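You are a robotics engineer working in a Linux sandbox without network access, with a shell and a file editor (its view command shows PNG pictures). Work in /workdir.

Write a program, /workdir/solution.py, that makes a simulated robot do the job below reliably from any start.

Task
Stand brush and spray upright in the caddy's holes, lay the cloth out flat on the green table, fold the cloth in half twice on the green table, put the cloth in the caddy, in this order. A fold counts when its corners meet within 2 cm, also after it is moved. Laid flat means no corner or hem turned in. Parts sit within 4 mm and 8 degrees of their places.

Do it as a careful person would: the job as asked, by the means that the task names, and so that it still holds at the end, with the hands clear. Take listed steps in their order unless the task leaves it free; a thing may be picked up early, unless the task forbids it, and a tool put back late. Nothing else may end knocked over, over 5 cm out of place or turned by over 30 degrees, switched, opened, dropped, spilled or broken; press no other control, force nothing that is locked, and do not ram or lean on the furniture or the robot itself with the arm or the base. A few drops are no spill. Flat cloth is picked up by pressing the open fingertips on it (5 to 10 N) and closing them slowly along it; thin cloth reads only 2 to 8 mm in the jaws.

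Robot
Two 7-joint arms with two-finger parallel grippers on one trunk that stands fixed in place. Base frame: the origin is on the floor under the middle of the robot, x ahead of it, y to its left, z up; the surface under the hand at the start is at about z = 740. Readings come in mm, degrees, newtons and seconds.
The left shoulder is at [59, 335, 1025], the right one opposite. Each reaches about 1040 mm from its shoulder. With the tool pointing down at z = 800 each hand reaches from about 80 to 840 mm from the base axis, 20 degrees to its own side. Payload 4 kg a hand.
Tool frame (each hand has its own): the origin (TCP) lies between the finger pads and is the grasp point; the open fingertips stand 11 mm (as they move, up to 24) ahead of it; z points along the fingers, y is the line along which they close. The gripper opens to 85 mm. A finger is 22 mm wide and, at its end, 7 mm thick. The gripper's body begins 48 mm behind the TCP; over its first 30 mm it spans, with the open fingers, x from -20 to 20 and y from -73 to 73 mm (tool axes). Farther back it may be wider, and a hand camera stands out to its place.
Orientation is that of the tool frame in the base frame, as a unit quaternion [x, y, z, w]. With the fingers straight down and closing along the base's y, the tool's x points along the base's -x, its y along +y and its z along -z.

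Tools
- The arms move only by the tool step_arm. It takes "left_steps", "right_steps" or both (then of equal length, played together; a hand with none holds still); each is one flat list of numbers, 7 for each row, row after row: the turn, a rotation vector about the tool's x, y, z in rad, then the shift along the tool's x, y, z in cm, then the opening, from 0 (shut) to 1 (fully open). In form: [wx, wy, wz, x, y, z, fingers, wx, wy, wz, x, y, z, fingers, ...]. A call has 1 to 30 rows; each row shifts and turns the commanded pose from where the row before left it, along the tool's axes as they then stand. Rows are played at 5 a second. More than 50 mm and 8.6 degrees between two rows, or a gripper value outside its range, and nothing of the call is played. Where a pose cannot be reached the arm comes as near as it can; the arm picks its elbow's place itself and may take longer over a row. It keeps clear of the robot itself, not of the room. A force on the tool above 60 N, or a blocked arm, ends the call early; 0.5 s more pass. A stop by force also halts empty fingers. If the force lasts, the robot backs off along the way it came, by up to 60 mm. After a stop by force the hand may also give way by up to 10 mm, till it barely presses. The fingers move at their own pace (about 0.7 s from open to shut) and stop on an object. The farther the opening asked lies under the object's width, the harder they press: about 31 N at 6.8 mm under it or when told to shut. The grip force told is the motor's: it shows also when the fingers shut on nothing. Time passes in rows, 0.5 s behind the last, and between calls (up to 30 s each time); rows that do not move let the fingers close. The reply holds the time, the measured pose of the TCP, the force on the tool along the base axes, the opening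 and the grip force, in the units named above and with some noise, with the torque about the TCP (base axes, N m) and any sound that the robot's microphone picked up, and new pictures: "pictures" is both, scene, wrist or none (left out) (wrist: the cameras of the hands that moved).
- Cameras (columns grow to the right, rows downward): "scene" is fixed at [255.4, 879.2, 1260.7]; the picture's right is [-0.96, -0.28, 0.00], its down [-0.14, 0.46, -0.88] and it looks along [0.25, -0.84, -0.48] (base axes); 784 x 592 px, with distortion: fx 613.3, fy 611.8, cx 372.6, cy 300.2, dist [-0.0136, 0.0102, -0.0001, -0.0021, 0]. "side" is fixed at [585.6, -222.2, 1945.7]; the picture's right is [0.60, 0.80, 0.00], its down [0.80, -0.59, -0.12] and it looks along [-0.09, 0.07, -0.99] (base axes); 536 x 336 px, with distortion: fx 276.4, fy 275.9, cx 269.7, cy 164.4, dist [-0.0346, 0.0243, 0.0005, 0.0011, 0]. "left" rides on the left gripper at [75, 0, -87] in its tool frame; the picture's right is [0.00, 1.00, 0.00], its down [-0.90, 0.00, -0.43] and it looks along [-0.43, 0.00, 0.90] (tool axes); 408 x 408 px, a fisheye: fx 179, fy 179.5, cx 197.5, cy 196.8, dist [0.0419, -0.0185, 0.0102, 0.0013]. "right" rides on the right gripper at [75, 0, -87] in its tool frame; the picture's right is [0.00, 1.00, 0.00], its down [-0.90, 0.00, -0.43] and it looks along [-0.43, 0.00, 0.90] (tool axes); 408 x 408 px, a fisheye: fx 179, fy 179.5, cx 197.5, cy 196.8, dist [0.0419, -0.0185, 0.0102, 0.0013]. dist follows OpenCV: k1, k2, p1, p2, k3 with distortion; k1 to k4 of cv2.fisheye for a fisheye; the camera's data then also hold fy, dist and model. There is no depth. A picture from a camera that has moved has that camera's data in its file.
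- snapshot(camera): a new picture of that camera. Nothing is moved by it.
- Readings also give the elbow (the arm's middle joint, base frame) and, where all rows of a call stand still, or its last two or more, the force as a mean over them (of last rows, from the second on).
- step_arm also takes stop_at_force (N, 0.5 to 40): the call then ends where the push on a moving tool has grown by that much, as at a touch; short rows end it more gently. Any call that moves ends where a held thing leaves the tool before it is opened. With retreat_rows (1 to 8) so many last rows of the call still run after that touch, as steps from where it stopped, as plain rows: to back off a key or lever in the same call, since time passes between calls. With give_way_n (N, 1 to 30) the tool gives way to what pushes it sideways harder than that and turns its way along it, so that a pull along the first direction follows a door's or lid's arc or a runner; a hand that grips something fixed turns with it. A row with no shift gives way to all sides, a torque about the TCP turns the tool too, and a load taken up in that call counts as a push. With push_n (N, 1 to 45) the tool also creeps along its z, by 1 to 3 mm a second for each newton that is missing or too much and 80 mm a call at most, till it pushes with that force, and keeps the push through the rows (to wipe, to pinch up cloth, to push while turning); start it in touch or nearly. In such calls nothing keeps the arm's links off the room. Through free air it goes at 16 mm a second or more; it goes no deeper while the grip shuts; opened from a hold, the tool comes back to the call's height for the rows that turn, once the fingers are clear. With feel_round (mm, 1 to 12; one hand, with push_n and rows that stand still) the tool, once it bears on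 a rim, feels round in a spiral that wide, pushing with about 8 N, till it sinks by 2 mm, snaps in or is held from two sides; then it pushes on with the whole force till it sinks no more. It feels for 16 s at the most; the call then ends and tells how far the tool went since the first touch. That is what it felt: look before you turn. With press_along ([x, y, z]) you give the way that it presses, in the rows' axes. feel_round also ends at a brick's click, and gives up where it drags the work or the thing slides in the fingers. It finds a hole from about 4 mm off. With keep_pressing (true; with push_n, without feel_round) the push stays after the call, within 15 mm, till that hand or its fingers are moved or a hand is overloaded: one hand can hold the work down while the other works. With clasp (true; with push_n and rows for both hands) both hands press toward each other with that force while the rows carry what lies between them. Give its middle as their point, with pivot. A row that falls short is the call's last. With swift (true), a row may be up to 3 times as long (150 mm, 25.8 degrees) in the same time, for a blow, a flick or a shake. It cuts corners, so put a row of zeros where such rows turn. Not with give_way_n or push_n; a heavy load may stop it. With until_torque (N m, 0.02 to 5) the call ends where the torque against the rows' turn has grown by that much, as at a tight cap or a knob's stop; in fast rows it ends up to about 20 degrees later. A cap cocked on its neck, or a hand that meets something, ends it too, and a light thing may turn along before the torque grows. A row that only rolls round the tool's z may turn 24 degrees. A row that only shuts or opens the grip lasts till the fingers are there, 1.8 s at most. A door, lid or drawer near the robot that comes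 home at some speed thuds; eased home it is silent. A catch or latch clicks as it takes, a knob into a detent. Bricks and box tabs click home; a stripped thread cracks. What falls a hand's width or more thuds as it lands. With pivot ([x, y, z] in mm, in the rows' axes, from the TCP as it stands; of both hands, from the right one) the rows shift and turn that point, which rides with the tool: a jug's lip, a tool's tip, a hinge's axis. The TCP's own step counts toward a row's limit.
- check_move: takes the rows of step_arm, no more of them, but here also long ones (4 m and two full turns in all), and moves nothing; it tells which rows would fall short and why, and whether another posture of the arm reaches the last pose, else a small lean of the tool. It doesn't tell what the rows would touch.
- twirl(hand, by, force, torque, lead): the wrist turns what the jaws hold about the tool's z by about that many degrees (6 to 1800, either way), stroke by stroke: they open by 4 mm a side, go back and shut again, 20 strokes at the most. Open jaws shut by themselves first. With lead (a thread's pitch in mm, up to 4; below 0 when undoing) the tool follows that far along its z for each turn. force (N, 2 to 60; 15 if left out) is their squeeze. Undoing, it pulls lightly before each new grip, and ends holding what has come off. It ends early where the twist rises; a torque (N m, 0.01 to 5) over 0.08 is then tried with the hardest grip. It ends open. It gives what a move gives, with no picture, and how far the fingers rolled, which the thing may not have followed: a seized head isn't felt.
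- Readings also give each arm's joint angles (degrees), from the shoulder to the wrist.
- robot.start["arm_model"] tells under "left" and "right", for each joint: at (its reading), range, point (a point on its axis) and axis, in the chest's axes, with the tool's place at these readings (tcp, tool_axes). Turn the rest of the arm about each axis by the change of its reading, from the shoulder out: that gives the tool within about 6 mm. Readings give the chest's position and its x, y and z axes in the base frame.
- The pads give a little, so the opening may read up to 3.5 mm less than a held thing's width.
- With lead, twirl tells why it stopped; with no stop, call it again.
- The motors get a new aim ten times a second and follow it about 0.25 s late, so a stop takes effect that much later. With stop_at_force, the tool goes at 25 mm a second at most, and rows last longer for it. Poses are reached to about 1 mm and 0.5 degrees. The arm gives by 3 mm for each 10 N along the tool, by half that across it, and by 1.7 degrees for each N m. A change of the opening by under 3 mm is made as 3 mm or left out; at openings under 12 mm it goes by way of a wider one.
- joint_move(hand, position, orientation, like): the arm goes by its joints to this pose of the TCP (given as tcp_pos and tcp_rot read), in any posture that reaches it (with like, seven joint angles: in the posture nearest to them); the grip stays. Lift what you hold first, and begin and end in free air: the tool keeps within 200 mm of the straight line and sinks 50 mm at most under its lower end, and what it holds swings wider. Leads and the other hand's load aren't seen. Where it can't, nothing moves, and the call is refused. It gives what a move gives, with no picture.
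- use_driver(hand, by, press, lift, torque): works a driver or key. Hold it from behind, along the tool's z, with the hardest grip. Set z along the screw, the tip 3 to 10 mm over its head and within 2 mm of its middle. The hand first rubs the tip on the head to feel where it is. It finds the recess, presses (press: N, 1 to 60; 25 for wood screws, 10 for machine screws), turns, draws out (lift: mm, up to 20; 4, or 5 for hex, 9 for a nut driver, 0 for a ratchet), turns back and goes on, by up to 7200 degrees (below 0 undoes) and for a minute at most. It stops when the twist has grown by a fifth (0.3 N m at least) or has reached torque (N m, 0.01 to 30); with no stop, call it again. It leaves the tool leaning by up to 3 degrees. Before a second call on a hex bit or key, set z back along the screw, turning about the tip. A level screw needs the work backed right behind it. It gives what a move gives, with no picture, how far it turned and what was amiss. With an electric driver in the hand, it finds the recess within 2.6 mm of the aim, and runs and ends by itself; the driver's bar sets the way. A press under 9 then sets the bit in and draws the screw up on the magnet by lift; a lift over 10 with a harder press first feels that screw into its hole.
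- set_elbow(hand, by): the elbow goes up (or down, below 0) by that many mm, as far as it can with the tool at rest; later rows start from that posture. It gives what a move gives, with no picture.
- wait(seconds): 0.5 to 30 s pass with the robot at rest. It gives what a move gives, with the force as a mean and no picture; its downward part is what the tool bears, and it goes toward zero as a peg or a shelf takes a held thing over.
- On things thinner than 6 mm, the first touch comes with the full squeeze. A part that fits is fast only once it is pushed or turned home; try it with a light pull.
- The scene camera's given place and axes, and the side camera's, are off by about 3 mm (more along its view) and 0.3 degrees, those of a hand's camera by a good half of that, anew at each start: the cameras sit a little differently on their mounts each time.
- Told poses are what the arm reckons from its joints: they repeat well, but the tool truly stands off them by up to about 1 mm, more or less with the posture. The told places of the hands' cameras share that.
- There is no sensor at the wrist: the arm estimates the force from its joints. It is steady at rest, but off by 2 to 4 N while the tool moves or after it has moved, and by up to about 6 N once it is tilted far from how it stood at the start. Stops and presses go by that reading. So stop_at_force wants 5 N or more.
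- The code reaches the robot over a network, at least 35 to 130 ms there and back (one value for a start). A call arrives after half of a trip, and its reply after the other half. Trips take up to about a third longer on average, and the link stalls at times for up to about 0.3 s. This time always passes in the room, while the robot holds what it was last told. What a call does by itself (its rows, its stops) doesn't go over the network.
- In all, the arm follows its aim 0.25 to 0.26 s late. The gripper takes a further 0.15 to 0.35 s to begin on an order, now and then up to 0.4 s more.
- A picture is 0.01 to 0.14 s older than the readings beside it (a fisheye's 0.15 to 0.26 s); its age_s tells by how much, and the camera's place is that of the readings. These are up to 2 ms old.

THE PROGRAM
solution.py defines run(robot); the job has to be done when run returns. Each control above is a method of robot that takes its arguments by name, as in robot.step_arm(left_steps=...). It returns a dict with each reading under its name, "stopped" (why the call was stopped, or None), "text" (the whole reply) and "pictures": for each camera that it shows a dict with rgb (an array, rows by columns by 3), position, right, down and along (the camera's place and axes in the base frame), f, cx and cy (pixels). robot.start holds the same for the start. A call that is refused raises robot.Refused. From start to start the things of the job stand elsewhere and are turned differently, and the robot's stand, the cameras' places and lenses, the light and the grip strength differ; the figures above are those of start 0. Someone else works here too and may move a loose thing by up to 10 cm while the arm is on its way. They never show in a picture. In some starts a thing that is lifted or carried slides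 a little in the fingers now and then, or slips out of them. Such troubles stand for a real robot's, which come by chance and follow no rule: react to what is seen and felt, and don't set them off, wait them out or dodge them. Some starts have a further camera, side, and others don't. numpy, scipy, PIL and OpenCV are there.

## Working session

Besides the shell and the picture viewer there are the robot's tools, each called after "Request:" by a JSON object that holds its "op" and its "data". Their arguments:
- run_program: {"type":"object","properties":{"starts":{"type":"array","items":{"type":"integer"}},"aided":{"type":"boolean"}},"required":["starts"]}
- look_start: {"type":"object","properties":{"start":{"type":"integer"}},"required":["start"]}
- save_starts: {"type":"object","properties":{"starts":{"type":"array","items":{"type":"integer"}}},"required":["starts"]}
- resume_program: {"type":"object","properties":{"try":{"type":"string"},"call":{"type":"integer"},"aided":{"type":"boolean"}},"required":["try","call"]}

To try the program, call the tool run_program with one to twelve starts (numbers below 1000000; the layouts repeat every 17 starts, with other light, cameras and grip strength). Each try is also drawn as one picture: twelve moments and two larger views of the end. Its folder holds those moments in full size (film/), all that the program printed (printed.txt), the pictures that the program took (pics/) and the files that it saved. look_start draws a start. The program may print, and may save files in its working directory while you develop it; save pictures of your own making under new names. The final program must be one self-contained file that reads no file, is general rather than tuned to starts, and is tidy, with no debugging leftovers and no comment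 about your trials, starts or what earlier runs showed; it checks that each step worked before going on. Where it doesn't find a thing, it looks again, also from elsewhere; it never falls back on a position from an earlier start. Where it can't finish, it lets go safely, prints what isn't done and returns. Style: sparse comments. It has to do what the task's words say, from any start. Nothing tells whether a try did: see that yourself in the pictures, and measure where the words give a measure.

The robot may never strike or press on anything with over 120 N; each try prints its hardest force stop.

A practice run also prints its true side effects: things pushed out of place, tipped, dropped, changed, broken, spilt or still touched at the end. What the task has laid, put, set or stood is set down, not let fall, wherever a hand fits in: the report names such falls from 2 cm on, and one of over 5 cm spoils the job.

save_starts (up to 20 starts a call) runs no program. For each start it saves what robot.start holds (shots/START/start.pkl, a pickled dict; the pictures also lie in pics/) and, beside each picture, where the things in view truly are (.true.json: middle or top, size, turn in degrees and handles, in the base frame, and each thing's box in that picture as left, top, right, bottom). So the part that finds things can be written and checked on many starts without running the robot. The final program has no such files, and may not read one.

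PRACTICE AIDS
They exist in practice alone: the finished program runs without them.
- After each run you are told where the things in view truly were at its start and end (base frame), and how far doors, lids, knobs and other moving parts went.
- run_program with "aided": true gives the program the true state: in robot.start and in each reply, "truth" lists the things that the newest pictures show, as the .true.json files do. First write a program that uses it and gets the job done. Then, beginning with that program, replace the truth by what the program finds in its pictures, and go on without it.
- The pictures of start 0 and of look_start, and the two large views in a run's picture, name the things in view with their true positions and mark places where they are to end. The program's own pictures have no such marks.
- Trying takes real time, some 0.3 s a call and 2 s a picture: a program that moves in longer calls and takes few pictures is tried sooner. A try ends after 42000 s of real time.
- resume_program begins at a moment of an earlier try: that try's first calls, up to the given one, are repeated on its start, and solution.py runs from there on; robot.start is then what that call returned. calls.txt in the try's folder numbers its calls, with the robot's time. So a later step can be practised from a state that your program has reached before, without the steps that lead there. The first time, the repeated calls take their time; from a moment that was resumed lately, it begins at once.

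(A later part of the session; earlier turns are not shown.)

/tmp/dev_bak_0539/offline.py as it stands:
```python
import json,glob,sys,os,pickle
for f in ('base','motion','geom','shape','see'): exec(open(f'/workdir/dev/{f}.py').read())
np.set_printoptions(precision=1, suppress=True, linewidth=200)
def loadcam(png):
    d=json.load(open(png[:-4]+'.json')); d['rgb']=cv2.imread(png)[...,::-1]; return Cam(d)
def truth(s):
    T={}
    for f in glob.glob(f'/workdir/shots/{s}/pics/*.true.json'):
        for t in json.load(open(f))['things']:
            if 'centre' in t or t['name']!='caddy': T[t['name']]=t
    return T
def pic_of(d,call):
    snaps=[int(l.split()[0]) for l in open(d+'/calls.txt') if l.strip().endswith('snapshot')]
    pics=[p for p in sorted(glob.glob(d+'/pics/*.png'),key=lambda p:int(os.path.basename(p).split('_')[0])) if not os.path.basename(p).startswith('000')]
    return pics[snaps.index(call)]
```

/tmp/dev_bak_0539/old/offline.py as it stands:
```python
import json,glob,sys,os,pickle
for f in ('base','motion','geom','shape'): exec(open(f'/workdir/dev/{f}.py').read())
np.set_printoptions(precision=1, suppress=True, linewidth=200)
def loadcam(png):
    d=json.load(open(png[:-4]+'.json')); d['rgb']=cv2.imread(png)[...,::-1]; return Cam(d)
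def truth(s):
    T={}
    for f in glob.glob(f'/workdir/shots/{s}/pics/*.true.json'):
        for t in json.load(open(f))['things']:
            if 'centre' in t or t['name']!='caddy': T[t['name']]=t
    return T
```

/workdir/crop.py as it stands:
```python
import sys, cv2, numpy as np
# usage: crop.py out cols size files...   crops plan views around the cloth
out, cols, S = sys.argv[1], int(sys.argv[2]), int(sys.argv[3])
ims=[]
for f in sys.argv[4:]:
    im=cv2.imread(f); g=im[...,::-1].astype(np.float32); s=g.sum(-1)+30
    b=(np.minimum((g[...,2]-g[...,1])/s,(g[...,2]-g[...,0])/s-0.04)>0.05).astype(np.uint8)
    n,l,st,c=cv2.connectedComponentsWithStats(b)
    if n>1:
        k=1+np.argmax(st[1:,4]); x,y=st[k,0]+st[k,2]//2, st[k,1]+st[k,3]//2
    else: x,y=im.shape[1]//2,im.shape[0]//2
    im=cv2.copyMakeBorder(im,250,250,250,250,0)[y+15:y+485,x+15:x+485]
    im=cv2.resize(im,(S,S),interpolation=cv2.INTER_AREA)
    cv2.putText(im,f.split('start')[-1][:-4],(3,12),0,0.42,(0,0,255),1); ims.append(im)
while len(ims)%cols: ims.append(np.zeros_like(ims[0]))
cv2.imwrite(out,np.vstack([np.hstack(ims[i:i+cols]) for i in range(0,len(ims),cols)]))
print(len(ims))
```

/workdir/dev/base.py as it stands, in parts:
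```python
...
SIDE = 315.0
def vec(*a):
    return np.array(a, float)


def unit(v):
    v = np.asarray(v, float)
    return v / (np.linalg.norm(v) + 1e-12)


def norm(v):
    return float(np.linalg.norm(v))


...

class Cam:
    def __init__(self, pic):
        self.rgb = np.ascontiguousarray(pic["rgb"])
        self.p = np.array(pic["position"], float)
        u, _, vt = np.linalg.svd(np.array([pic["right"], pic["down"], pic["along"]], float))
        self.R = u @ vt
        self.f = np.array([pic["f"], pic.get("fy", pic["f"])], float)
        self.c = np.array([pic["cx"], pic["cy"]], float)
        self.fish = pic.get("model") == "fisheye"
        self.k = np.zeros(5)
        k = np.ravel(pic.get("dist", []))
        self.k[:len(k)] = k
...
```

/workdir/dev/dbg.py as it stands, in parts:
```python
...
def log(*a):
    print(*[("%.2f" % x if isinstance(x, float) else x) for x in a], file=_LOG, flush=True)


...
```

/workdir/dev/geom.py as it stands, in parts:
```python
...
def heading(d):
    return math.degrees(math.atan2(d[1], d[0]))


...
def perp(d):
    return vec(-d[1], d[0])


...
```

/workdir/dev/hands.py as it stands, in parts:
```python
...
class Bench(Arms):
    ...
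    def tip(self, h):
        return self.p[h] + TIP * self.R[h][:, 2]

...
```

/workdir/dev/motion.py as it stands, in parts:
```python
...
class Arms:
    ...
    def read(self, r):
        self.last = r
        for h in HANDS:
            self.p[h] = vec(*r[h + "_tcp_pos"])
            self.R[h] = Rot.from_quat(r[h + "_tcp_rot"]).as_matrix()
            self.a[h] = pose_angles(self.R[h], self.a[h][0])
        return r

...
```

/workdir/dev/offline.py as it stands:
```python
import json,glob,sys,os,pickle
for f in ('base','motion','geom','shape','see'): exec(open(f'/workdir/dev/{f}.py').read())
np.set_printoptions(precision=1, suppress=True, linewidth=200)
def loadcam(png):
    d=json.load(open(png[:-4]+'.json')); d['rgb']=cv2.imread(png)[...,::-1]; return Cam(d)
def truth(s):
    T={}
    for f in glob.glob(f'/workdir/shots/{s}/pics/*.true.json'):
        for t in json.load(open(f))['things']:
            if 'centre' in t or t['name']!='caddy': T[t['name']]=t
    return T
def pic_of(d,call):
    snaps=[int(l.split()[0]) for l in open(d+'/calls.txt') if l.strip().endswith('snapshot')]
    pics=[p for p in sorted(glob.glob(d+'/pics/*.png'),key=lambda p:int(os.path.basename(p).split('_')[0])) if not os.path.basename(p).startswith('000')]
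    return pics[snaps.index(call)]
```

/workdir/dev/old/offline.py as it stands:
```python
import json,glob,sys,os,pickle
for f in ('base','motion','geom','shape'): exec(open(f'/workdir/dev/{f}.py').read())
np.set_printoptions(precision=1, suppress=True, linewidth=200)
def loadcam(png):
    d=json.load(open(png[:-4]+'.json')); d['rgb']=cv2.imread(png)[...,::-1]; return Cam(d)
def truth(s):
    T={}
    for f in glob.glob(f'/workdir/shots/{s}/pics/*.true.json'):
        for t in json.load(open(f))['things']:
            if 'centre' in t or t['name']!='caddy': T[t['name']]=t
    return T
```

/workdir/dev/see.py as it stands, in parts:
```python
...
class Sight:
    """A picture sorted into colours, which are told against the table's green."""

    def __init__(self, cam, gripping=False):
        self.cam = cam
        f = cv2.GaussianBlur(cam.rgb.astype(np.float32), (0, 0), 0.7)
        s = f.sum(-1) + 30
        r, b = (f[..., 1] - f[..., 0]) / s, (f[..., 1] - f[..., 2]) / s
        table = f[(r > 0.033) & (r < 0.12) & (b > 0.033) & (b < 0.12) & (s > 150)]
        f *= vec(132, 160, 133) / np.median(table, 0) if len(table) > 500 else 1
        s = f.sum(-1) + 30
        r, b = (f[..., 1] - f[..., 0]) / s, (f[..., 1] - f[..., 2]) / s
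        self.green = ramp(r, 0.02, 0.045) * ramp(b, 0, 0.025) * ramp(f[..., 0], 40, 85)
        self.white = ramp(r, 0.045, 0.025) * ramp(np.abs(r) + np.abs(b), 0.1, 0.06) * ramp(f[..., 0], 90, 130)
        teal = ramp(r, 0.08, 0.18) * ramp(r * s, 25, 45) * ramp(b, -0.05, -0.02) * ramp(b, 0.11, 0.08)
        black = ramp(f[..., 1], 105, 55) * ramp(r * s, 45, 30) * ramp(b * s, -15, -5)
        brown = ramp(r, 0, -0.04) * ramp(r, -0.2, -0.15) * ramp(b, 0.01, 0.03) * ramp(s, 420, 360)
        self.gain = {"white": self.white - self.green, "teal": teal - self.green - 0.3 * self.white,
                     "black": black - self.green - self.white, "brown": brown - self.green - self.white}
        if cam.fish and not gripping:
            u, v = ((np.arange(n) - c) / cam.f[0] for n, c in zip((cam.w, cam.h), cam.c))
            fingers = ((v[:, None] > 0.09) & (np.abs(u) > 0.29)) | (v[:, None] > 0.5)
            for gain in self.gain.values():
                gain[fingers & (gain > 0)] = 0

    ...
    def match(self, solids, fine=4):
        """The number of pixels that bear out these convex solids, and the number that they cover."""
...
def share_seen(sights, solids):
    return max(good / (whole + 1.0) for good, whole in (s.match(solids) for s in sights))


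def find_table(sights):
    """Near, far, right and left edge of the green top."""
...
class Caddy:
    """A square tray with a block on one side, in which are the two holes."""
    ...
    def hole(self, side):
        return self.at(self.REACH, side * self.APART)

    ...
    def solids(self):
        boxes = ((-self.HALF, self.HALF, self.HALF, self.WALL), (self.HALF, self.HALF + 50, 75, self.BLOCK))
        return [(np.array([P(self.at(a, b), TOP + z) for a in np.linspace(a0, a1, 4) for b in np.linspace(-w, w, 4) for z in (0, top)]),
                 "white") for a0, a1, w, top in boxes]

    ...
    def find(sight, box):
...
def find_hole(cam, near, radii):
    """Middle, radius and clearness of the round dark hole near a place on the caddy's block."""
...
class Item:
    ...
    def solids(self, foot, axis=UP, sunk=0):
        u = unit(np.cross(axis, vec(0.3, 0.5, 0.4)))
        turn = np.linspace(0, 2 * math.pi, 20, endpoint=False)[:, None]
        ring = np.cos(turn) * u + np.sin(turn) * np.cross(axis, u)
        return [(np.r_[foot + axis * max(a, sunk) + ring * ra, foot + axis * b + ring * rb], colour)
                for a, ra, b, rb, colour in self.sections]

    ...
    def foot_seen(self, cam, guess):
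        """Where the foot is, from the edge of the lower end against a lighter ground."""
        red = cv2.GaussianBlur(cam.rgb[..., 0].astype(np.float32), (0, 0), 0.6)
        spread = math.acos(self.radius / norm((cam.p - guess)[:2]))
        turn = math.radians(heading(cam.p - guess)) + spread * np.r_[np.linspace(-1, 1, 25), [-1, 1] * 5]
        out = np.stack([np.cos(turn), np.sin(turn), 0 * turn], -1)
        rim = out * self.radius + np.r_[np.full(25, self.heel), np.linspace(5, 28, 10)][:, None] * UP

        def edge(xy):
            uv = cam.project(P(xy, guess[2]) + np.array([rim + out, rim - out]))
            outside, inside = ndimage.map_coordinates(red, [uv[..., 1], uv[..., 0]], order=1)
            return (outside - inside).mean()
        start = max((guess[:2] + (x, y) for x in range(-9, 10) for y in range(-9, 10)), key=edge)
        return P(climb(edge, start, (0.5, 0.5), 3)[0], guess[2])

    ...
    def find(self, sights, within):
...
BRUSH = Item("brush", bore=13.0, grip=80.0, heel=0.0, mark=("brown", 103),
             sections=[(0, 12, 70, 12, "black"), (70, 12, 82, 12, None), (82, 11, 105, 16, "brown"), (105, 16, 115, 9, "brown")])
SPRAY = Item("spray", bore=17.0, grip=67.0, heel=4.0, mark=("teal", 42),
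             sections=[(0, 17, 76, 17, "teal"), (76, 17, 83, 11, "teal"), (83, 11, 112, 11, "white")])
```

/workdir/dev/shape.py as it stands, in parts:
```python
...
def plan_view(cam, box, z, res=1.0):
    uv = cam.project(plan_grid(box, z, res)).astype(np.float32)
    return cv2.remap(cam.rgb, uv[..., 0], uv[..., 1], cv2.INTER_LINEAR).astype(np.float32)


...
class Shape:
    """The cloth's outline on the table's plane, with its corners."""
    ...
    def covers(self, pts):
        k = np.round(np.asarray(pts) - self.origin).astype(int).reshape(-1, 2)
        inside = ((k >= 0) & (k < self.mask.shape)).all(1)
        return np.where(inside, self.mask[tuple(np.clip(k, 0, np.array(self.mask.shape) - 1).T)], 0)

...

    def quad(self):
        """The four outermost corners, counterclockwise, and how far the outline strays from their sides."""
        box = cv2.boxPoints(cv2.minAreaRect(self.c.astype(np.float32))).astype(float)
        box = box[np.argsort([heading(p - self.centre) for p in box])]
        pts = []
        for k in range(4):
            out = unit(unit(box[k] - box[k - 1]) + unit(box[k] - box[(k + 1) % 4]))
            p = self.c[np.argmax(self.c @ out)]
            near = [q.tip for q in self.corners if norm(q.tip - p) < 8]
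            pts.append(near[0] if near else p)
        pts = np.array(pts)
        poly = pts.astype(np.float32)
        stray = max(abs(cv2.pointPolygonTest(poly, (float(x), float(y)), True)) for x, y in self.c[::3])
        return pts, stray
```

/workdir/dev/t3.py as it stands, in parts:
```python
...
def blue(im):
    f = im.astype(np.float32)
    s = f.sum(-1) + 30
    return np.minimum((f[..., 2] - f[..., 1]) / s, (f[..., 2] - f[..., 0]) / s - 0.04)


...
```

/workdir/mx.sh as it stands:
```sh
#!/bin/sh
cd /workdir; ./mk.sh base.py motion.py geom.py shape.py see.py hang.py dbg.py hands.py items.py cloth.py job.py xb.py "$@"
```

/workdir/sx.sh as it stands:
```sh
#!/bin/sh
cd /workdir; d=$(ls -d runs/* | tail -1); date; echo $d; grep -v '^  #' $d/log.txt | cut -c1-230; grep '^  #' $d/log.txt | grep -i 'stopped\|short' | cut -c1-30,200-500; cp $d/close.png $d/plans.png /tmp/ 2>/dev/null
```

```bash
cd /workdir/dev; mkdir -p old/r028; cp base.py motion.py geom.py shape.py see.py hang.py hands.py items.py cloth.py job.py old/r028/
python3 - <<'E'
s=open('base.py').read()
s=s.replace('''class Cam:
    def __init__(self, pic):
        self.rgb = np.ascontiguousarray(pic["rgb"])
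''','''def tints(f):
    """Lightness, and by what shares of it green exceeds red and blue."""
    s = f.sum(-1) + 30
    return s, (f[..., 1] - f[..., 0]) / s, (f[..., 1] - f[..., 2]) / s


def balanced(rgb):
    """The picture with the camera's cast taken out, so that the table always has the same green."""
    f = np.array(rgb, np.float32)
    smooth = cv2.GaussianBlur(f, (0, 0), 1.0)
    s, r, b = tints(smooth)
    table = smooth[(r + b > 0.075) & (r + b < 0.19) & (np.abs(r - b) < 0.15) & (s > 150)]
    if len(table) < 500:
        return f
    gain = vec(132, 160, 133) / np.median(table, 0)
    return np.minimum(f * gain, 255 * gain.min()).astype(np.float32)


class Cam:
    def __init__(self, pic):
        self.rgb = balanced(pic["rgb"])
''')
open('base.py','w').write(s)
s=open('see.py').read()
old=s[s.index('        f = cv2.GaussianBlur(cam.rgb.astype(np.float32), (0, 0), 0.7)'):s.index('        self.green = ramp')]
s=s.replace(old,'''        f = cv2.GaussianBlur(cam.rgb, (0, 0), 0.7)
        s, r, b = tints(f)
''').replace('cam.rgb[..., 0].astype(np.float32)','cam.rgb[..., 0].copy()').replace('"""A picture sorted into colours, which are told against the table\'s green."""','"""A picture sorted into colours."""')
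open('see.py','w').write(s)
s=open('shape.py').read()
s=s.replace('cv2.INTER_LINEAR).astype(np.float32)','cv2.INTER_LINEAR)')
open('shape.py','w').write(s)
s=open('hang.py').read()
s=s.replace('cv2.INTER_LINEAR).astype(np.float32)','cv2.INTER_LINEAR)')
open('hang.py','w').write(s)
E
cat > /tmp/t_items.py <<'E'
import sys
exec(open('/workdir/dev/offline.py').read())
import re,time
for d in sorted(glob.glob('/workdir/runs/028_start*')+glob.glob('/workdir/runs/016_start*')):
    ps=sorted(glob.glob(d+'/pics/*.png'),key=lambda p:int(os.path.basename(p).split('_')[0]))
    ps=[p for p in ps if not os.path.basename(p).startswith('000')][:3]
    sights=[Sight(loadcam(p)) for p in ps]
    e=find_table(sights[:2])
    c=Caddy.find(sights[0],e)
    on=lambda xy:e[0]<xy[0]<e[1] and e[2]<xy[1]<e[3]
    L=open(d+'/log.txt').read()
    m=re.search(r'table .* true (.*)',L).group(1)
    tr=[re.search(r'hover %s .* true (.*)'%n,L) for n in ('brush','spray')]
    bores={side: find_hole(sights[0].cam, c.hole(side), np.arange(11, 20, 0.5))[1] for side in (1, -1)}
    print(d[-11:],e,c.centre,'%.1f %.2f'%(c.yaw,share_seen(sights[:1],c.solids())),[float(b) for b in bores.values()],m[-24:],*[f"| {i.find(sights,on)} {t and t.group(1)[1:17]}" for i,t in zip((BRUSH,SPRAY),tr)])
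E
python3 /tmp/t_items.py
```

```text
016_start24 (240, 936, -486, 402) [ 397.2 -333. ] 0.0 0.98 [11.0, 16.0] ] [420.0, -330.0, 757.0] | [ 715.7 -321.3] [720.0, -318.0,  | [ 678.  -422.7] [683.0, -422.0, 
016_start25 (180, 876, -486, 398) [ 343.2 -333.8] 0.0 0.98 [11.5, 16.0] ] [370.0, -330.0, 757.0] | [ 648.6 -311.3] [641.0, -310.0,  | [ 577.  -240.2] [573.0, -242.0, 
016_start26 (184, 884, -486, 406) [ 347.2 -333. ] -0.4 0.98 [12.0, 16.5] ] [370.0, -330.0, 757.0] | [ 646.2 -179.9] [640.0, -180.0,  | [ 558.6 -388.4] [553.0, -385.0, 
016_start27 (188, 880, -482, 398) [ 346. -332.] 0.4 0.96 [11.0, 16.0] ] [370.0, -330.0, 757.0] | [ 635.  -327.5] [632.0, -329.0,  | [ 587.4 -253.6] [585.0, -254.0, 
016_start28 (288, 980, -538, 346) [ 445.2 -380.5] 0.0 0.98 [11.5, 16.5] ] [470.0, -380.0, 757.0] | [ 724.8 -471.2] [723.0, -473.0,  | [ 577.5 -158.8] [576.0, -160.0, 
016_start29 (184, 884, -486, 402) [ 345.8 -332.2] 0.4 0.98 [11.5, 16.5] ] [370.0, -330.0, 757.0] | [ 759.9 -207.2] [755.0, -209.0,  | [ 608.  -253.4] [604.0, -255.0, 
016_start30 (240, 928, -530, 354) [ 395. -380.] 0.0 0.97 [12.0, 17.0] ] [420.0, -380.0, 757.0] | [ 662.5 -244.9] [662.0, -247.0,  | [ 771.9 -429.9] [769.0, -431.0, 
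016_start31 (184, 876, -534, 354) [ 345.  -381.8] 0.4 0.97 [12.0, 16.5] ] [370.0, -380.0, 757.0] | [ 617.7 -301.5] [618.0, -302.0,  | [ 628.8 -482.5] [629.0, -483.0, 
016_start32 (188, 884, -434, 454) [ 349.8 -281. ] 0.4 0.97 [11.5, 16.0] ] [370.0, -280.0, 757.0] | [ 623.  -331.7] [623.0, -337.0,  | [ 590.2 -187. ] [591.0, -193.0, 
016_start33 (240, 932, -538, 346) [ 396.5 -383.5] 0.4 0.98 [12.0, 16.5] ] [420.0, -380.0, 757.0] | [ 636.9 -337.8] [644.0, -338.0,  | [ 703.5 -272.6] [710.0, -269.0, 
016_start34 (184, 888, -486, 402) [ 346.5 -334.5] 0.8 0.97 [11.5, 16.0] ] [370.0, -330.0, 757.0] | [ 611.8 -380.2] [624.0, -362.0,  | [ 600.3 -173.5] [603.0, -174.0, 
016_start35 (236, 928, -434, 450) [ 395.5 -281.8] -0.4 0.99 [11.5, 15.5] ] [420.0, -280.0, 757.0] | [ 655.8 -319.4] [650.0, -321.0,  | [ 540.1 -112.2] [537.0, -112.0, 
028_start36 (184, 884, -490, 402) [ 347.2 -332.5] 0.0 0.97 [11.5, 16.5] ] [370.0, -330.0, 757.0] | [ 691.  -323.4] [691.0, -322.0,  | [ 584.3 -274.8] [584.0, -273.0, 
028_start37 (240, 928, -482, 398) [ 395. -329.] 0.0 0.97 [11.5, 16.0] ] [420.0, -330.0, 757.0] | [ 556.1 -161. ] [554.0, -159.0,  | [ 686.6 -393.6] [685.0, -392.0, 
028_start38 (240, 928, -486, 406) [ 395. -333.] 0.4 0.97 [11.5, 16.0] ] [420.0, -330.0, 757.0] | [ 655.2 -339.2] [684.0, -301.0,  | [ 660.8 -245.3] [658.0, -238.0, 
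028_start39 (180, 880, -586, 302) [ 344. -433.] 0.0 0.98 [12.0, 16.5] ] [370.0, -430.0, 757.0] | [ 600.1 -366.3] [592.0, -371.0,  | [ 677.1 -399. ] [670.0, -396.0, 
028_start40 (184, 880, -482, 406) [ 347.2 -329. ] 0.0 0.97 [11.5, 16.5] ] [370.0, -330.0, 757.0] | [ 608.5 -376.7] [609.0, -377.0,  | [ 475.4 -476.5] [476.0, -473.0, 
028_start41 (240, 932, -482, 398) [ 396.5 -330.5] 0.4 0.98 [11.5, 15.5] ] [420.0, -330.0, 757.0] | [ 729.9 -319.5] [721.0, -318.0,  | [ 691.5 -426.4] [683.0, -422.0, 
028_start42 (184, 884, -486, 402) [ 346.5 -332.2] 0.4 0.98 [11.5, 16.0] ] [370.0, -330.0, 757.0] | [ 637.5 -312.7] [641.0, -310.0,  | [ 570.1 -244.3] [573.0, -242.0, 
028_start43 (184, 884, -486, 402) [ 348. -336.] 0.0 0.96 [12.0, 16.5] ] [370.0, -330.0, 757.0] | [ 639.6 -180.5] [641.0, -180.0,  | [ 553.8 -383.4] [553.0, -385.0, 
028_start44 (176, 884, -486, 402) [ 346.  -334.5] 0.0 0.98 [11.5, 16.5] ] [370.0, -330.0, 757.0] | [ 633.4 -330.6] None | [ 587.5 -256.9] None
028_start45 (288, 980, -534, 350) [ 449.  -381.8] 0.0 0.98 [11.0, 16.5] ] [470.0, -380.0, 757.0] | [ 719.7 -472.7] [723.0, -473.0,  | [ 573.5 -158.2] [576.0, -160.0, 
028_start51 (184, 880, -486, 402) [ 348.  -332.2] 0.0 0.97 [11.5, 16.5] ] [370.0, -330.0, 757.0] | [ 635.9 -362.7] [624.0, -362.0,  | [ 612.  -171.2] [603.0, -174.0, 
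028_start52 (236, 932, -438, 450) [ 399.2 -280.5] 0.0 0.99 [12.0, 16.0] ] [420.0, -280.0, 757.0] | [ 651.8 -318.6] [650.0, -321.0,  | [ 538.3 -111.4] [537.0, -112.0, 
```

```bash
cd /workdir; cat > /tmp/lst.py <<'E'
import glob,re,sys
out=[]
for f in sorted(glob.glob('/workdir/runs/028_start*/log.txt')):
    a=None
    for l in open(f):
        m=re.search(r'stage\? area (\S+)',l)
        if m: a=float(m.group(1))
        m=re.match(r'== (\d+) (first|end0)',l)
        if m and a>0.5: out.append(f[9:-7]+f'{m.group(1)}_{m.group(2)}.png')
print(*out)
E
python3 crop.py /tmp/a.png 6 300 $(python3 /tmp/lst.py)
```

```text
30
```

View /tmp/a.png

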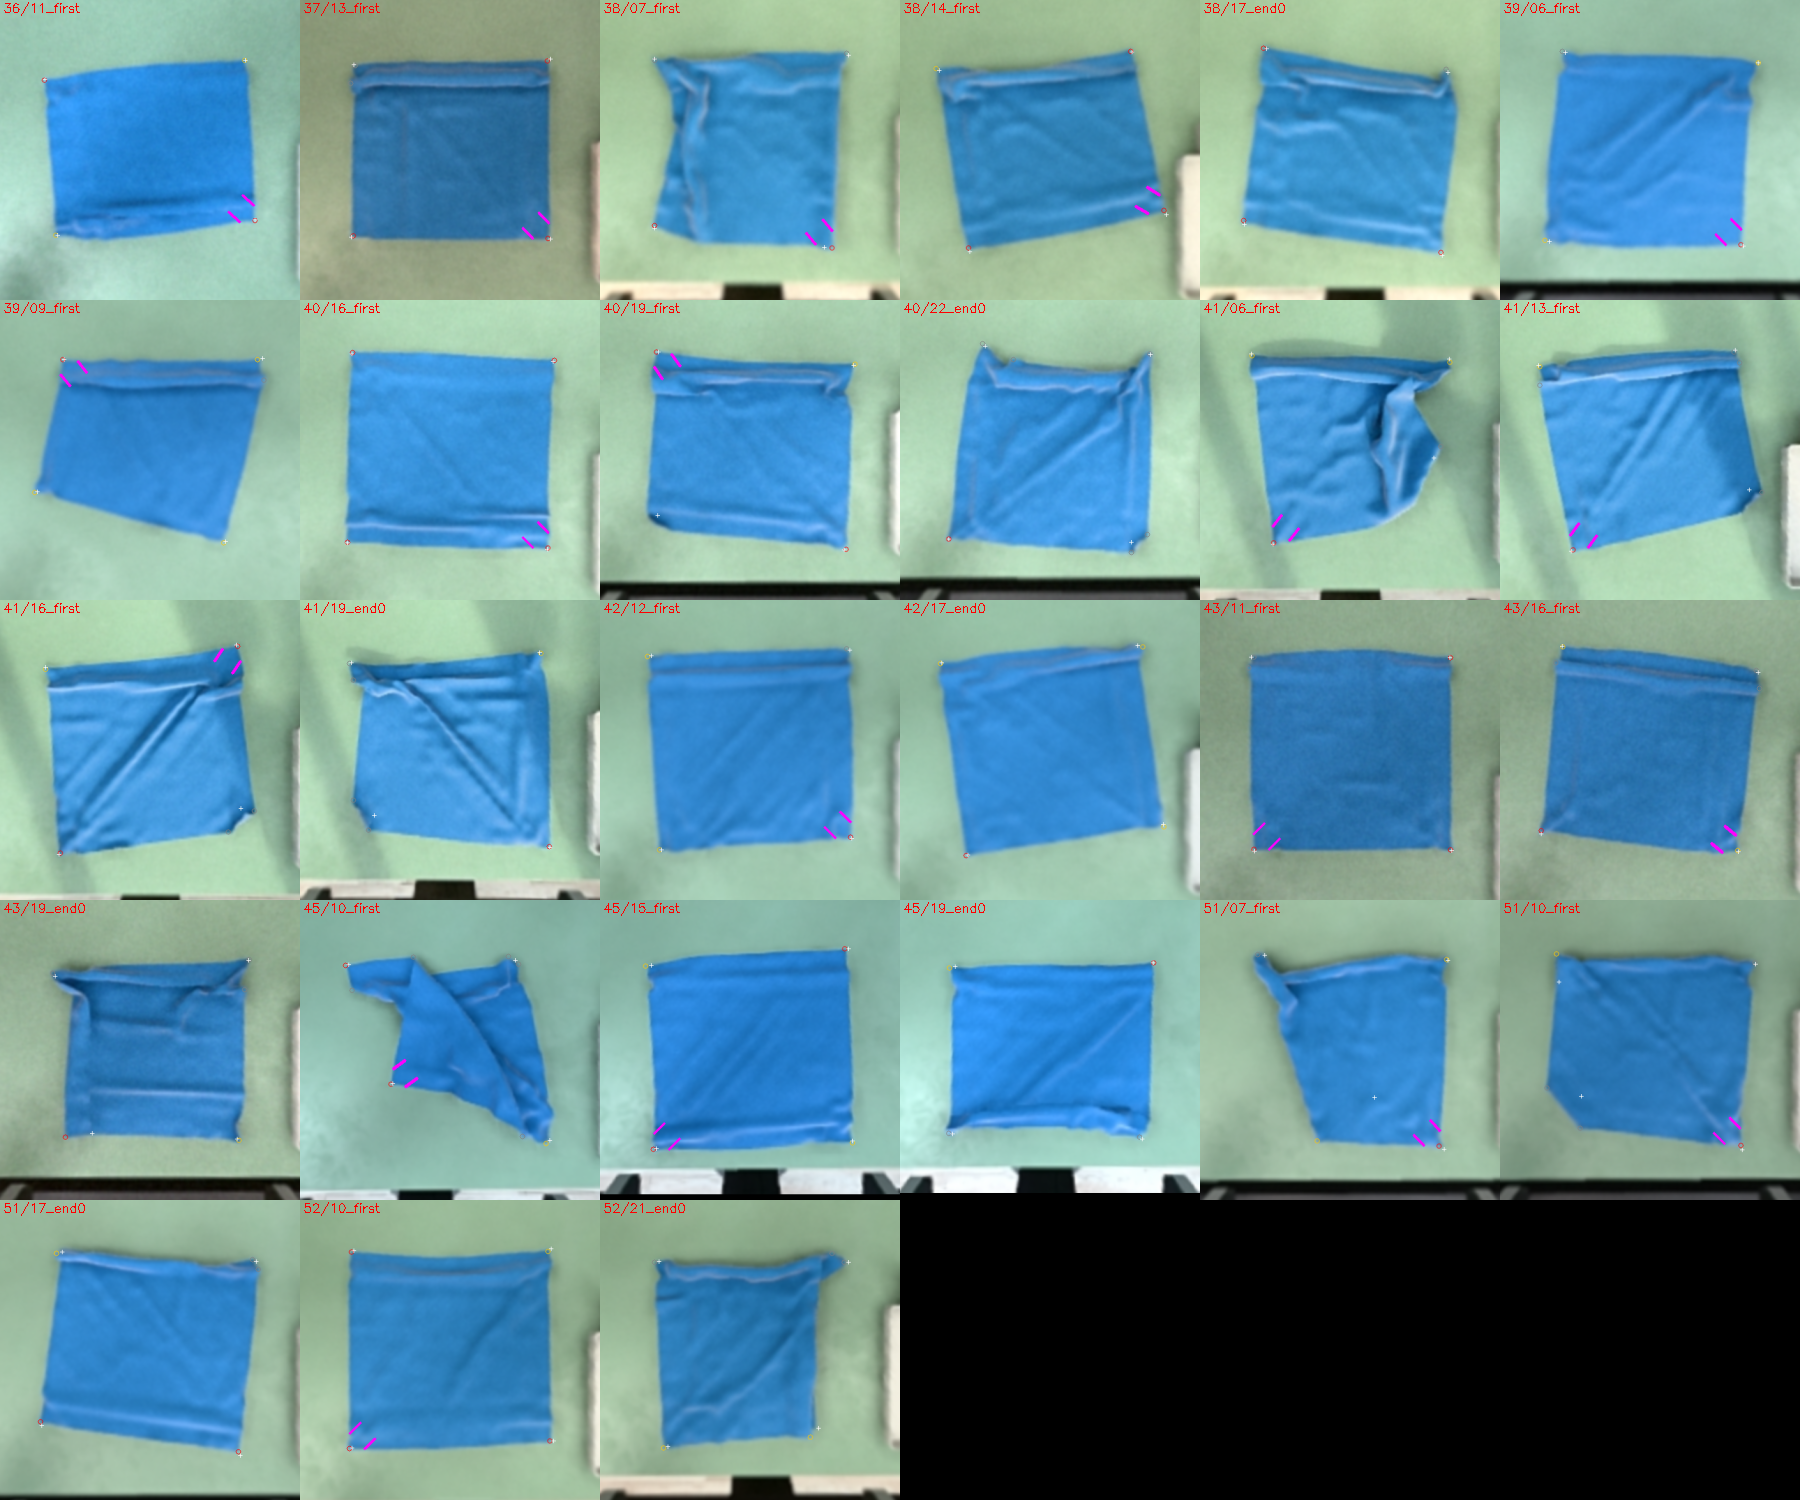

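```bash
cd /workdir/dev; python3 - <<'E'
s=open('shape.py').read()
old=s[s.index('    def quad(self):'):]
new='''    def diagonals(self):
        """The ways out to the corners of the smallest box round it, counterclockwise."""
        box = cv2.boxPoints(cv2.minAreaRect(self.c.astype(np.float32))).astype(float)
        box = box[np.argsort([heading(p - box.mean(0)) for p in box])]
        return [unit(unit(box[k] - box[k - 1]) + unit(box[k] - box[k - 3])) for k in range(4)]

    def quad(self):
        """The four outermost corners, counterclockwise, and how far the outline strays from their sides."""
        pts = [self.c[np.argmax(self.c @ out)] for out in self.diagonals()]
        pts = np.array([next((q.tip for q in self.corners if norm(q.tip - p) < 8), p) for p in pts])
        poly = pts.astype(np.float32)
        stray = max(abs(cv2.pointPolygonTest(poly, (float(x), float(y)), True)) for x, y in self.c[::3])
        return pts, stray

    def blunt_corners(self):
        """For each corner: the middle of its outermost part, the way out, and the length missing from a square tip."""
        found = []
        for out in self.diagonals():
            depth = self.c @ out
            across = self.c[depth > depth.max() - 12] @ perp(out)
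            found.append((out * depth.max() + perp(out) * (across.max() + across.min()) / 2, out, np.ptp(across) / 2 - 14))
        return found

    def chords(self):
        """From rim to rim along the hems and through the middle: the end, the way out, the start. Each comes both ways."""
        corners, found = self.quad()[0], []
        for k in (0, 1):
            a, b, c, d = np.roll(corners, k, 0)
            for t in (0.06, 0.5, 0.94):
                p, q = a + (d - a) * t, b + (c - b) * t
                line = p + np.arange(-40, norm(q - p) + 40)[:, None] * unit(q - p)
                line = line[self.covers(line) > 0]
                if len(line) > 1:
                    found += [(line[-1], unit(q - p), line[0]), (line[0], unit(p - q), line[-1])]
        return found
'''
s=s.replace(old,new)
open('shape.py','w').write(s)
E
cat > /tmp/t_sh.py <<'E'
import sys,re
exec(open('/workdir/dev/offline.py').read())
rows=[]
for d in sorted(glob.glob('/workdir/runs/028_start*')):
    L=open(d+'/log.txt').read().split('\n')
    m=re.search(r'table \((.*?)\)','\n'.join(L)); e=[int(x) for x in m.group(1).split(',')]
    snaps=[int(l.split()[0]) for l in open(d+'/calls.txt') if l.strip().endswith('snapshot')]
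    a=0
    for l in L:
        m=re.search(r'stage\? area (\S+)',l)
        if m: a=float(m.group(1))
        m=re.match(r'== (\d+) (first|end0|relay-?1) call=(\d+) .*true (\[.*\]\]) top (\S+)',l)
        if m and a>0.6:
            call=int(m.group(3)); c=[x for x in snaps if x<=call][-2]
            cam=loadcam(pic_of(d,c))
            s=Shape(cam,(e[0]-40,e[1],e[2],e[3]+40),741.5)
            ch=s.chords()
            print(d[-2:],m.group(1),'%.3f %.3f'%(a,s.area/SIDE**2),[round(SIDE-norm(p-q)) for p,_,q in ch[::2]],[round(b[2]) for b in s.blunt_corners()],'st%.0f'%s.quad()[1],m.group(5))
E
python3 /tmp/t_sh.py
```

```text
36 07 0.928 0.912 [15, 25, 38, -1, -1, 9] [0, -1, 0, 1] st7 769.0
36 08 0.980 0.963 [5, 4, 30, 2, 1, 0] [2, 2, -1, 0] st13 762.0
36 09 0.854 0.838 [55, 48, 59, -1, -1, 0] [0, 2, -1, 2] st8 761.0
36 10 0.841 0.826 [61, 49, 67, 2, -1, 1] [2, 3, 0, 2] st11 761.0
36 11 0.834 0.818 [64, 50, 68, 4, 0, 1] [2, 3, -1, 1] st15 758.0
37 09 0.775 0.782 [62, 67, 36, 6, 7, 24] [1, 2, 1, -2] st25 777.0
37 10 0.790 0.796 [56, 62, 61, 2, 5, 4] [1, 1, 2, 1] st4 750.0
37 11 0.686 0.693 [75, 104, 93, 8, 5, 3] [8, 0, 2, 3] st23 765.0
37 12 0.845 0.852 [62, 48, 16, 5, 2, 11] [-1, 3, 5, 0] st13 761.0
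37 13 0.845 0.853 [36, 38, 45, 8, 8, 12] [1, 2, 7, -1] st5 762.0
38 07 0.781 0.791 [9, 19, 48, 35, 57, 28] [-1, -3, -2, 5] st34 766.0
38 10 0.839 0.850 [14, 20, 25, 32, 27, 24] [-3, -2, -4, 3] st12 758.0
38 11 0.916 0.926 [13, 21, 22, 1, 3, 12] [-1, -4, 8, 1] st13 756.0
38 12 0.939 0.948 [14, 12, 18, 5, 1, 5] [1, 1, 0, 1] st7 757.0
38 13 0.921 0.932 [37, 15, 6, 8, 4, 3] [1, 0, 0, 2] st6 758.0
38 14 0.823 0.833 [57, 55, 30, 0, 4, 8] [2, 1, 0, 1] st17 768.0
38 17 0.841 0.852 [47, 43, 41, 1, 3, 17] [0, 5, 0, 0] st20 767.0
39 06 0.919 0.908 [25, 15, 18, 7, 9, 18] [2, 2, -3, 4] st10 758.0
39 07 0.937 0.926 [18, 11, 15, 12, 6, 13] [-2, 1, -3, 4] st7 751.0
39 08 0.913 0.902 [11, 18, 47, 10, 8, 5] [4, 0, 2, -3] st10 757.0
39 09 0.786 0.775 [31, 65, 104, 9, 4, 5] [3, 6, 2, -3] st15 762.0
40 12 0.890 0.886 [14, 21, 13, 10, 16, 31] [2, -2, -3, -1] st14 760.0
40 13 0.888 0.884 [48, 42, 15, 5, 1, 10] [-2, -1, -3, 1] st12 767.0
40 14 0.949 0.943 [31, 13, 9, 0, 4, 4] [1, -2, -2, 0] st7 760.0
40 15 0.943 0.937 [21, 18, 23, 1, 2, -4] [2, 2, 2, 0] st7 760.0
40 16 0.948 0.943 [22, 16, 18, 1, 2, 1] [1, -1, -2, 0] st5 753.0
40 19 0.863 0.859 [30, 42, 45, 1, 4, 7] [-1, -3, 1, 13] st14 765.0
40 22 0.851 0.846 [22, 35, 18, 17, 15, 47] [14, -6, 3, -2] st34 764.0
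41 06 0.697 0.698 [77, 40, 24, 80, 48, 5] [29, -4, 0, -3] st42 776.0
41 09 0.836 0.837 [49, 29, 24, 3, 21, 26] [17, -1, -2, -1] st23 762.0
41 10 0.917 0.917 [10, 18, 21, 17, 7, 6] [1, 0, -1, 14] st20 762.0
41 11 0.885 0.886 [72, 25, 8, 4, 7, 5] [16, 3, -1, -2] st20 762.0
41 12 0.916 0.917 [10, 19, 26, 19, 7, 6] [2, -2, -1, 15] st21 762.0
41 13 0.855 0.856 [75, 35, 22, 6, 8, 7] [17, 5, -1, 0] st20 763.0
41 16 0.870 0.872 [46, 29, 25, 4, 12, 14] [17, 0, -3, -2] st25 765.0
41 19 0.836 0.837 [16, 35, 52, 23, 15, 19] [-1, -4, -3, 12] st19 767.0
42 08 0.891 0.882 [5, 14, 12, 53, 15, 13] [-1, -1, -1, 9] st23 760.0
42 09 0.908 0.898 [44, 30, 14, 8, 6, -1] [2, 3, 0, -1] st6 764.0
42 10 0.934 0.925 [29, 16, 19, 8, 6, 2] [3, 0, 2, 2] st12 763.0
42 11 0.973 0.964 [5, 5, 20, 9, 5, -1] [2, 1, 3, -1] st7 751.0
42 12 0.950 0.941 [20, 15, 10, 16, 3, 5] [0, 4, 1, 2] st6 756.0
42 15 0.791 0.782 [62, 52, 63, 6, 10, 11] [0, -6, 10, 3] st16 774.0
42 16 0.912 0.902 [35, 37, 14, 1, -2, -3] [4, 2, 0, 2] st21 767.0
42 17 0.941 0.931 [30, 15, 13, 4, 4, 0] [3, -2, 3, 0] st10 764.0
43 07 0.690 0.687 [116, 83, 87, 5, 13, 21] [2, 36, 2, 1] st30 772.0
43 08 0.915 0.912 [34, 30, 8, 8, -1, 3] [-1, 1, 1, 1] st15 765.0
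43 09 0.853 0.850 [34, 50, 53, -3, 0, 3] [2, 1, 0, 0] st14 761.0
43 10 0.926 0.921 [30, 30, 9, 4, -1, 0] [0, -3, 1, 1] st23 767.0
43 11 0.966 0.962 [17, 3, 13, 7, 3, -2] [-3, 1, 3, 0] st13 755.0
43 14 0.856 0.853 [48, 36, 36, 1, 6, 19] [0, 2, -7, -2] st7 764.0
43 15 0.938 0.934 [12, 16, 30, 8, 1, 6] [2, -2, -6, 5] st15 758.0
43 16 0.926 0.922 [25, 16, 26, 12, 3, 5] [2, 8, 4, -5] st9 758.0
43 19 0.747 0.744 [35, 48, 55, 46, 40, 21] [-4, -5, -3, -1] st29 780.0
45 13 0.903 0.885 [16, 20, 46, 5, 12, 23] [1, 1, -7, 2] st15 761.0
45 14 0.947 0.928 [22, 13, 22, 6, 5, 13] [2, 0, -1, -4] st10 755.0
45 15 0.953 0.934 [15, 11, 27, 10, 5, 5] [-3, -1, 2, -1] st9 758.0
45 18 0.807 0.790 [75, 45, 22, 2, 20, 30] [0, 12, -4, -1] st17 763.0
45 19 0.817 0.798 [47, 63, 65, 4, 5, 1] [7, -1, -2, -6] st10 765.0
51 07 0.698 0.692 [23, 26, 32, 119, 68, 21] [-3, -4, -3, 7] st28 776.0
51 10 0.842 0.836 [28, 37, 46, 35, 8, 12] [0, -4, -1, 37] st34 765.0
51 13 0.829 0.824 [37, 64, 14, 8, 7, 20] [0, 5, 2, 0] st41 761.0
51 14 0.904 0.898 [16, 33, 33, 11, 1, 1] [2, 1, 0, -1] st10 759.0
51 15 0.893 0.887 [36, 35, 33, 4, 1, -5] [1, 0, 1, -1] st8 764.0
51 16 0.862 0.856 [23, 50, 56, 6, -1, -3] [6, 3, 2, 1] st19 758.0
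51 17 0.889 0.883 [21, 35, 43, 3, 2, 4] [1, 2, -1, -1] st13 765.0
52 06 0.809 0.811 [62, 35, 36, 4, 26, 24] [4, -1, 1, 0] st32 764.0
52 07 0.833 0.836 [53, 52, 41, 4, 3, 3] [3, -1, -1, 0] st8 764.0
52 08 0.817 0.819 [62, 56, 52, 0, 0, -1] [1, 2, 0, -1] st6 760.0
52 09 0.833 0.835 [38, 55, 61, 5, 0, -1] [5, -1, 0, -1] st12 758.0
52 10 0.944 0.946 [18, 18, 9, 2, 2, 0] [1, 1, 0, -2] st9 758.0
52 21 0.689 0.691 [23, 44, 24, 78, 69, 42] [4, 2, -2, 2] st32 772.0
```

```bash
cd /workdir; cat > /tmp/t_tent.py <<'E'
import sys,re
exec(open('/workdir/dev/offline.py').read())
run=sys.argv[1]
def side_corner(s, here, out):
    """out: +1 where the free hand is the left one"""
    found=[]
    for q in s.corners:
        k = int(out > 0)
        if q.angle < 135 and q.seen and SIDE - 85 < norm(here - q.tip) < SIDE + 5 and q.tip[0] > here[0] + 100 \
                and q.sides[k] @ unit(here - q.tip) > 0.9 and q.runs[k] > 35:
            found.append((out * heading(q.tip - here), q, k))
    return found
ims=[]
for d in sorted(glob.glob(f'/workdir/runs/{run}_start*')):
    L=open(d+'/log.txt').read().split('\n')
    m=re.search(r'table \((.*?)\)','\n'.join(L)); e=[int(x) for x in m.group(1).split(',')]
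    last={}
    for i,l in enumerate(L):
        for h,p,w in re.findall(r'\| ([lr]) \[(.*?)\] F\[.*?\] w(\S+)',l): last[h]=(vec(*eval(p)),float(w))
        m=re.match(r'== (\d+) tent call=(\d+) .*true (\[.*\]\]) top (\S+)',l)
        if m:
            cam=loadcam(pic_of(d,int(m.group(2))))
            s=Shape(cam,(e[0]-40,e[1],e[2],e[3]+40),741.5)
            f=min(last,key=lambda h:last[h][0][2]); here=last[f][0][:2]; out=1 if f=='r' else -1
            nxt=[re.search(r'area (\S+)',x).group(1) for x in L[i:] if 'stage?' in x][0]
            im=np.ascontiguousarray(np.clip(s.image*1.3,0,255).astype(np.uint8)[...,::-1])
            px=lambda p:tuple(int(round(x)) for x in (np.array(p[:2])-s.origin)[::-1])
            for c in eval(m.group(3)): cv2.drawMarker(im,px(c),(255,255,255),cv2.MARKER_CROSS,7)
            found=side_corner(s,here,out)
            for _,q,k in found: cv2.circle(im,px(q.tip),4,(0,255,255),1)
            if found:
                _,q,k=min(found,key=lambda x:x[0]); cv2.circle(im,px(q.tip),6,(0,0,255),1)
            cv2.line(im,px(here),px(here+unit(s.centre-here)*200),(0,0,0),1)
            tip=s.c[np.argmax(s.c[:,0])]
            im=cv2.getRectSubPix(im,(240,180),tuple(map(float,px(tip-vec(55,0)))))[::-1,::-1].copy()
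            cv2.putText(im,f'{d[-2:]}/{m.group(1)} {f} {nxt}',(2,12),0,0.45,(0,0,255),1); ims.append(im)
while len(ims)%7: ims.append(np.zeros_like(ims[0]))
cv2.imwrite('/tmp/a.png',np.vstack([np.hstack(ims[i:i+7]) for i in range(0,len(ims),7)]))
E
python3 /tmp/t_tent.py 028
```

```text
(no output)
```

View /tmp/a.png

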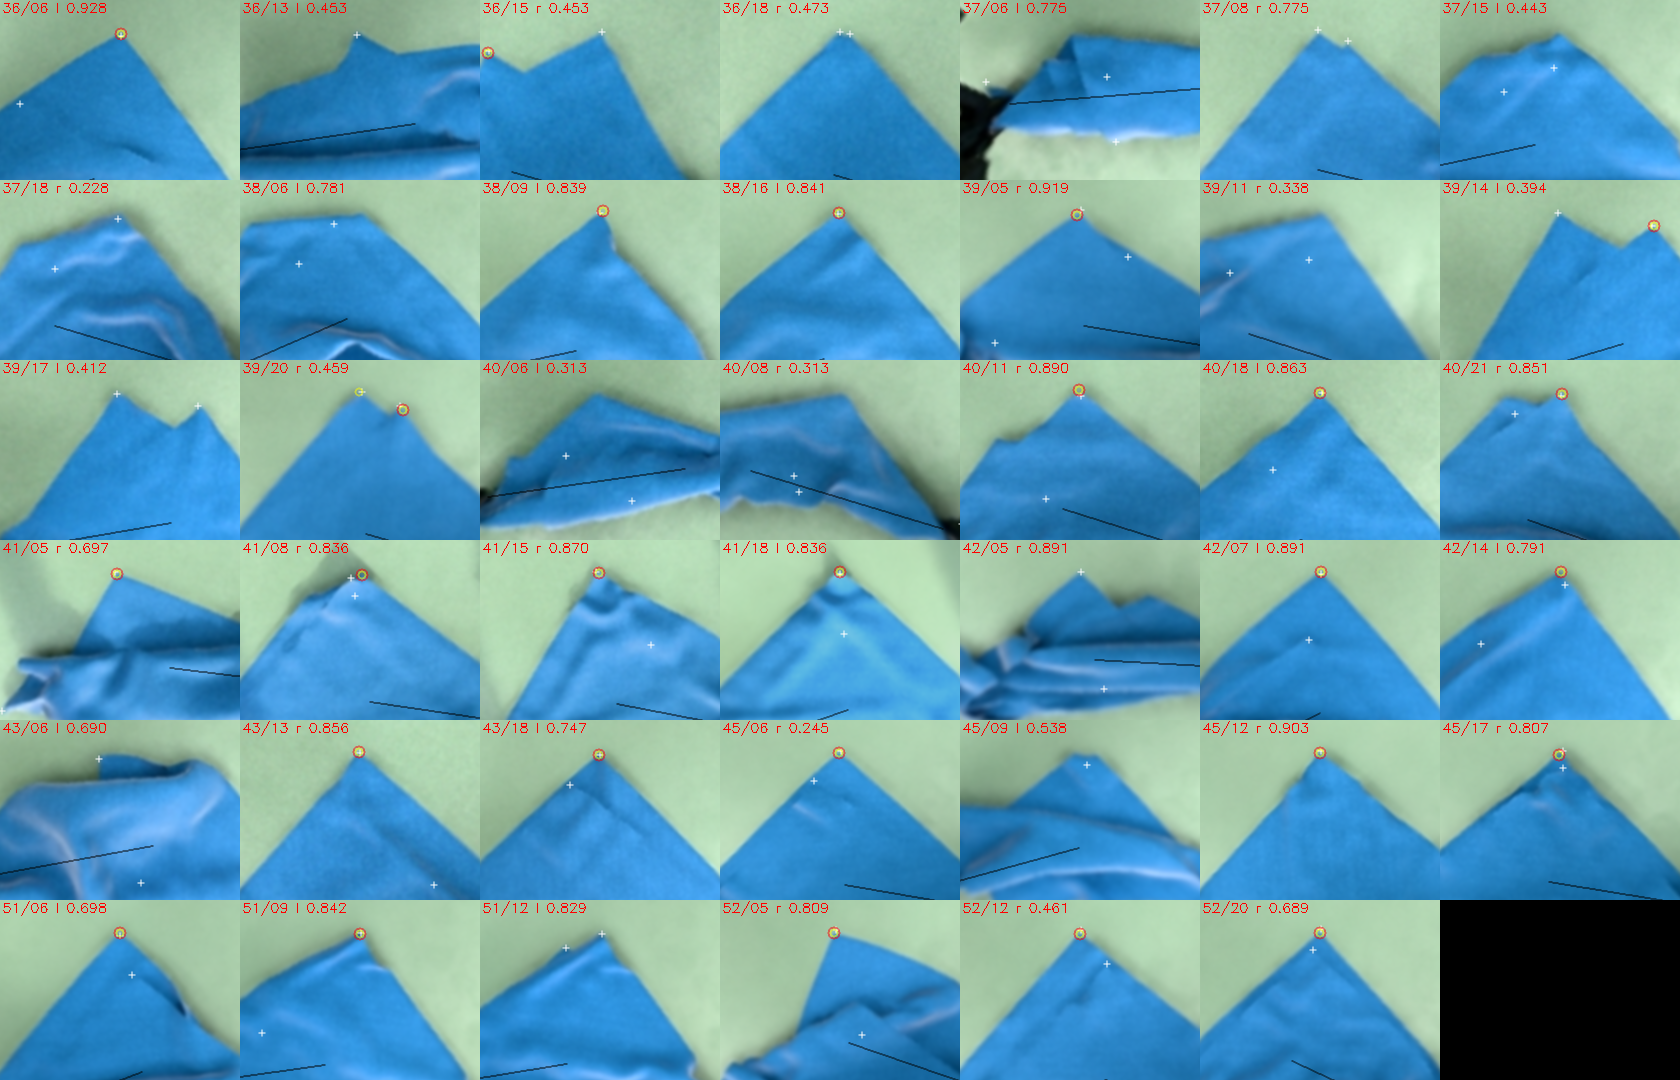

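```bash
cd /workdir; sed -e 's/^            found=side_corner(s,here,out)/            found=side_corner(s,here,out)\n            if not found: print(d[-2:],m.group(1),out,[(int(q.angle),q.seen,int(norm(here-q.tip)),int(q.tip[0]-here[0]),round(float(q.sides[int(out>0)]@unit(here-q.tip)),2),q.runs[int(out>0)]) for q in s.corners if q.tip[0]>here[0]+60])/' /tmp/t_tent.py > /tmp/t_tent2.py; python3 /tmp/t_tent2.py 028
```

```text
36 18 1 [(104, True, 272, 198, 0.97, 25)]
37 06 -1 [(120, True, 92, 69, 0.99, 29)]
37 08 1 [(141, True, 233, 168, 1.0, 153), (99, True, 267, 182, 0.98, 29)]
37 15 -1 [(125, True, 268, 151, 0.96, 29)]
37 18 1 [(113, True, 213, 169, 0.99, 157), (141, True, 265, 136, 0.69, 109)]
38 06 -1 [(136, True, 271, 183, 0.77, 117), (127, True, 193, 173, 1.0, 117)]
39 11 1 [(114, True, 213, 179, 1.0, 237)]
39 17 -1 [(87, True, 272, 149, 1.0, 33), (89, True, 217, 164, 0.99, 165)]
40 06 -1 [(119, True, 150, 103, 1.0, 101)]
40 08 1 [(113, True, 166, 134, 1.0, 185), (134, True, 293, 109, 0.87, 181)]
42 05 1 [(136, True, 161, 74, 1.0, 165), (98, True, 236, 98, 0.95, 49)]
43 06 -1 [(86, True, 193, 128, 0.7, 25)]
45 09 -1 [(138, True, 256, 144, 0.79, 25), (135, True, 238, 146, 1.0, 89), (122, True, 109, 97, 0.98, 117)]
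51 12 -1 [(91, True, 282, 161, 1.0, 33), (149, True, 240, 144, 1.0, 225)]
```

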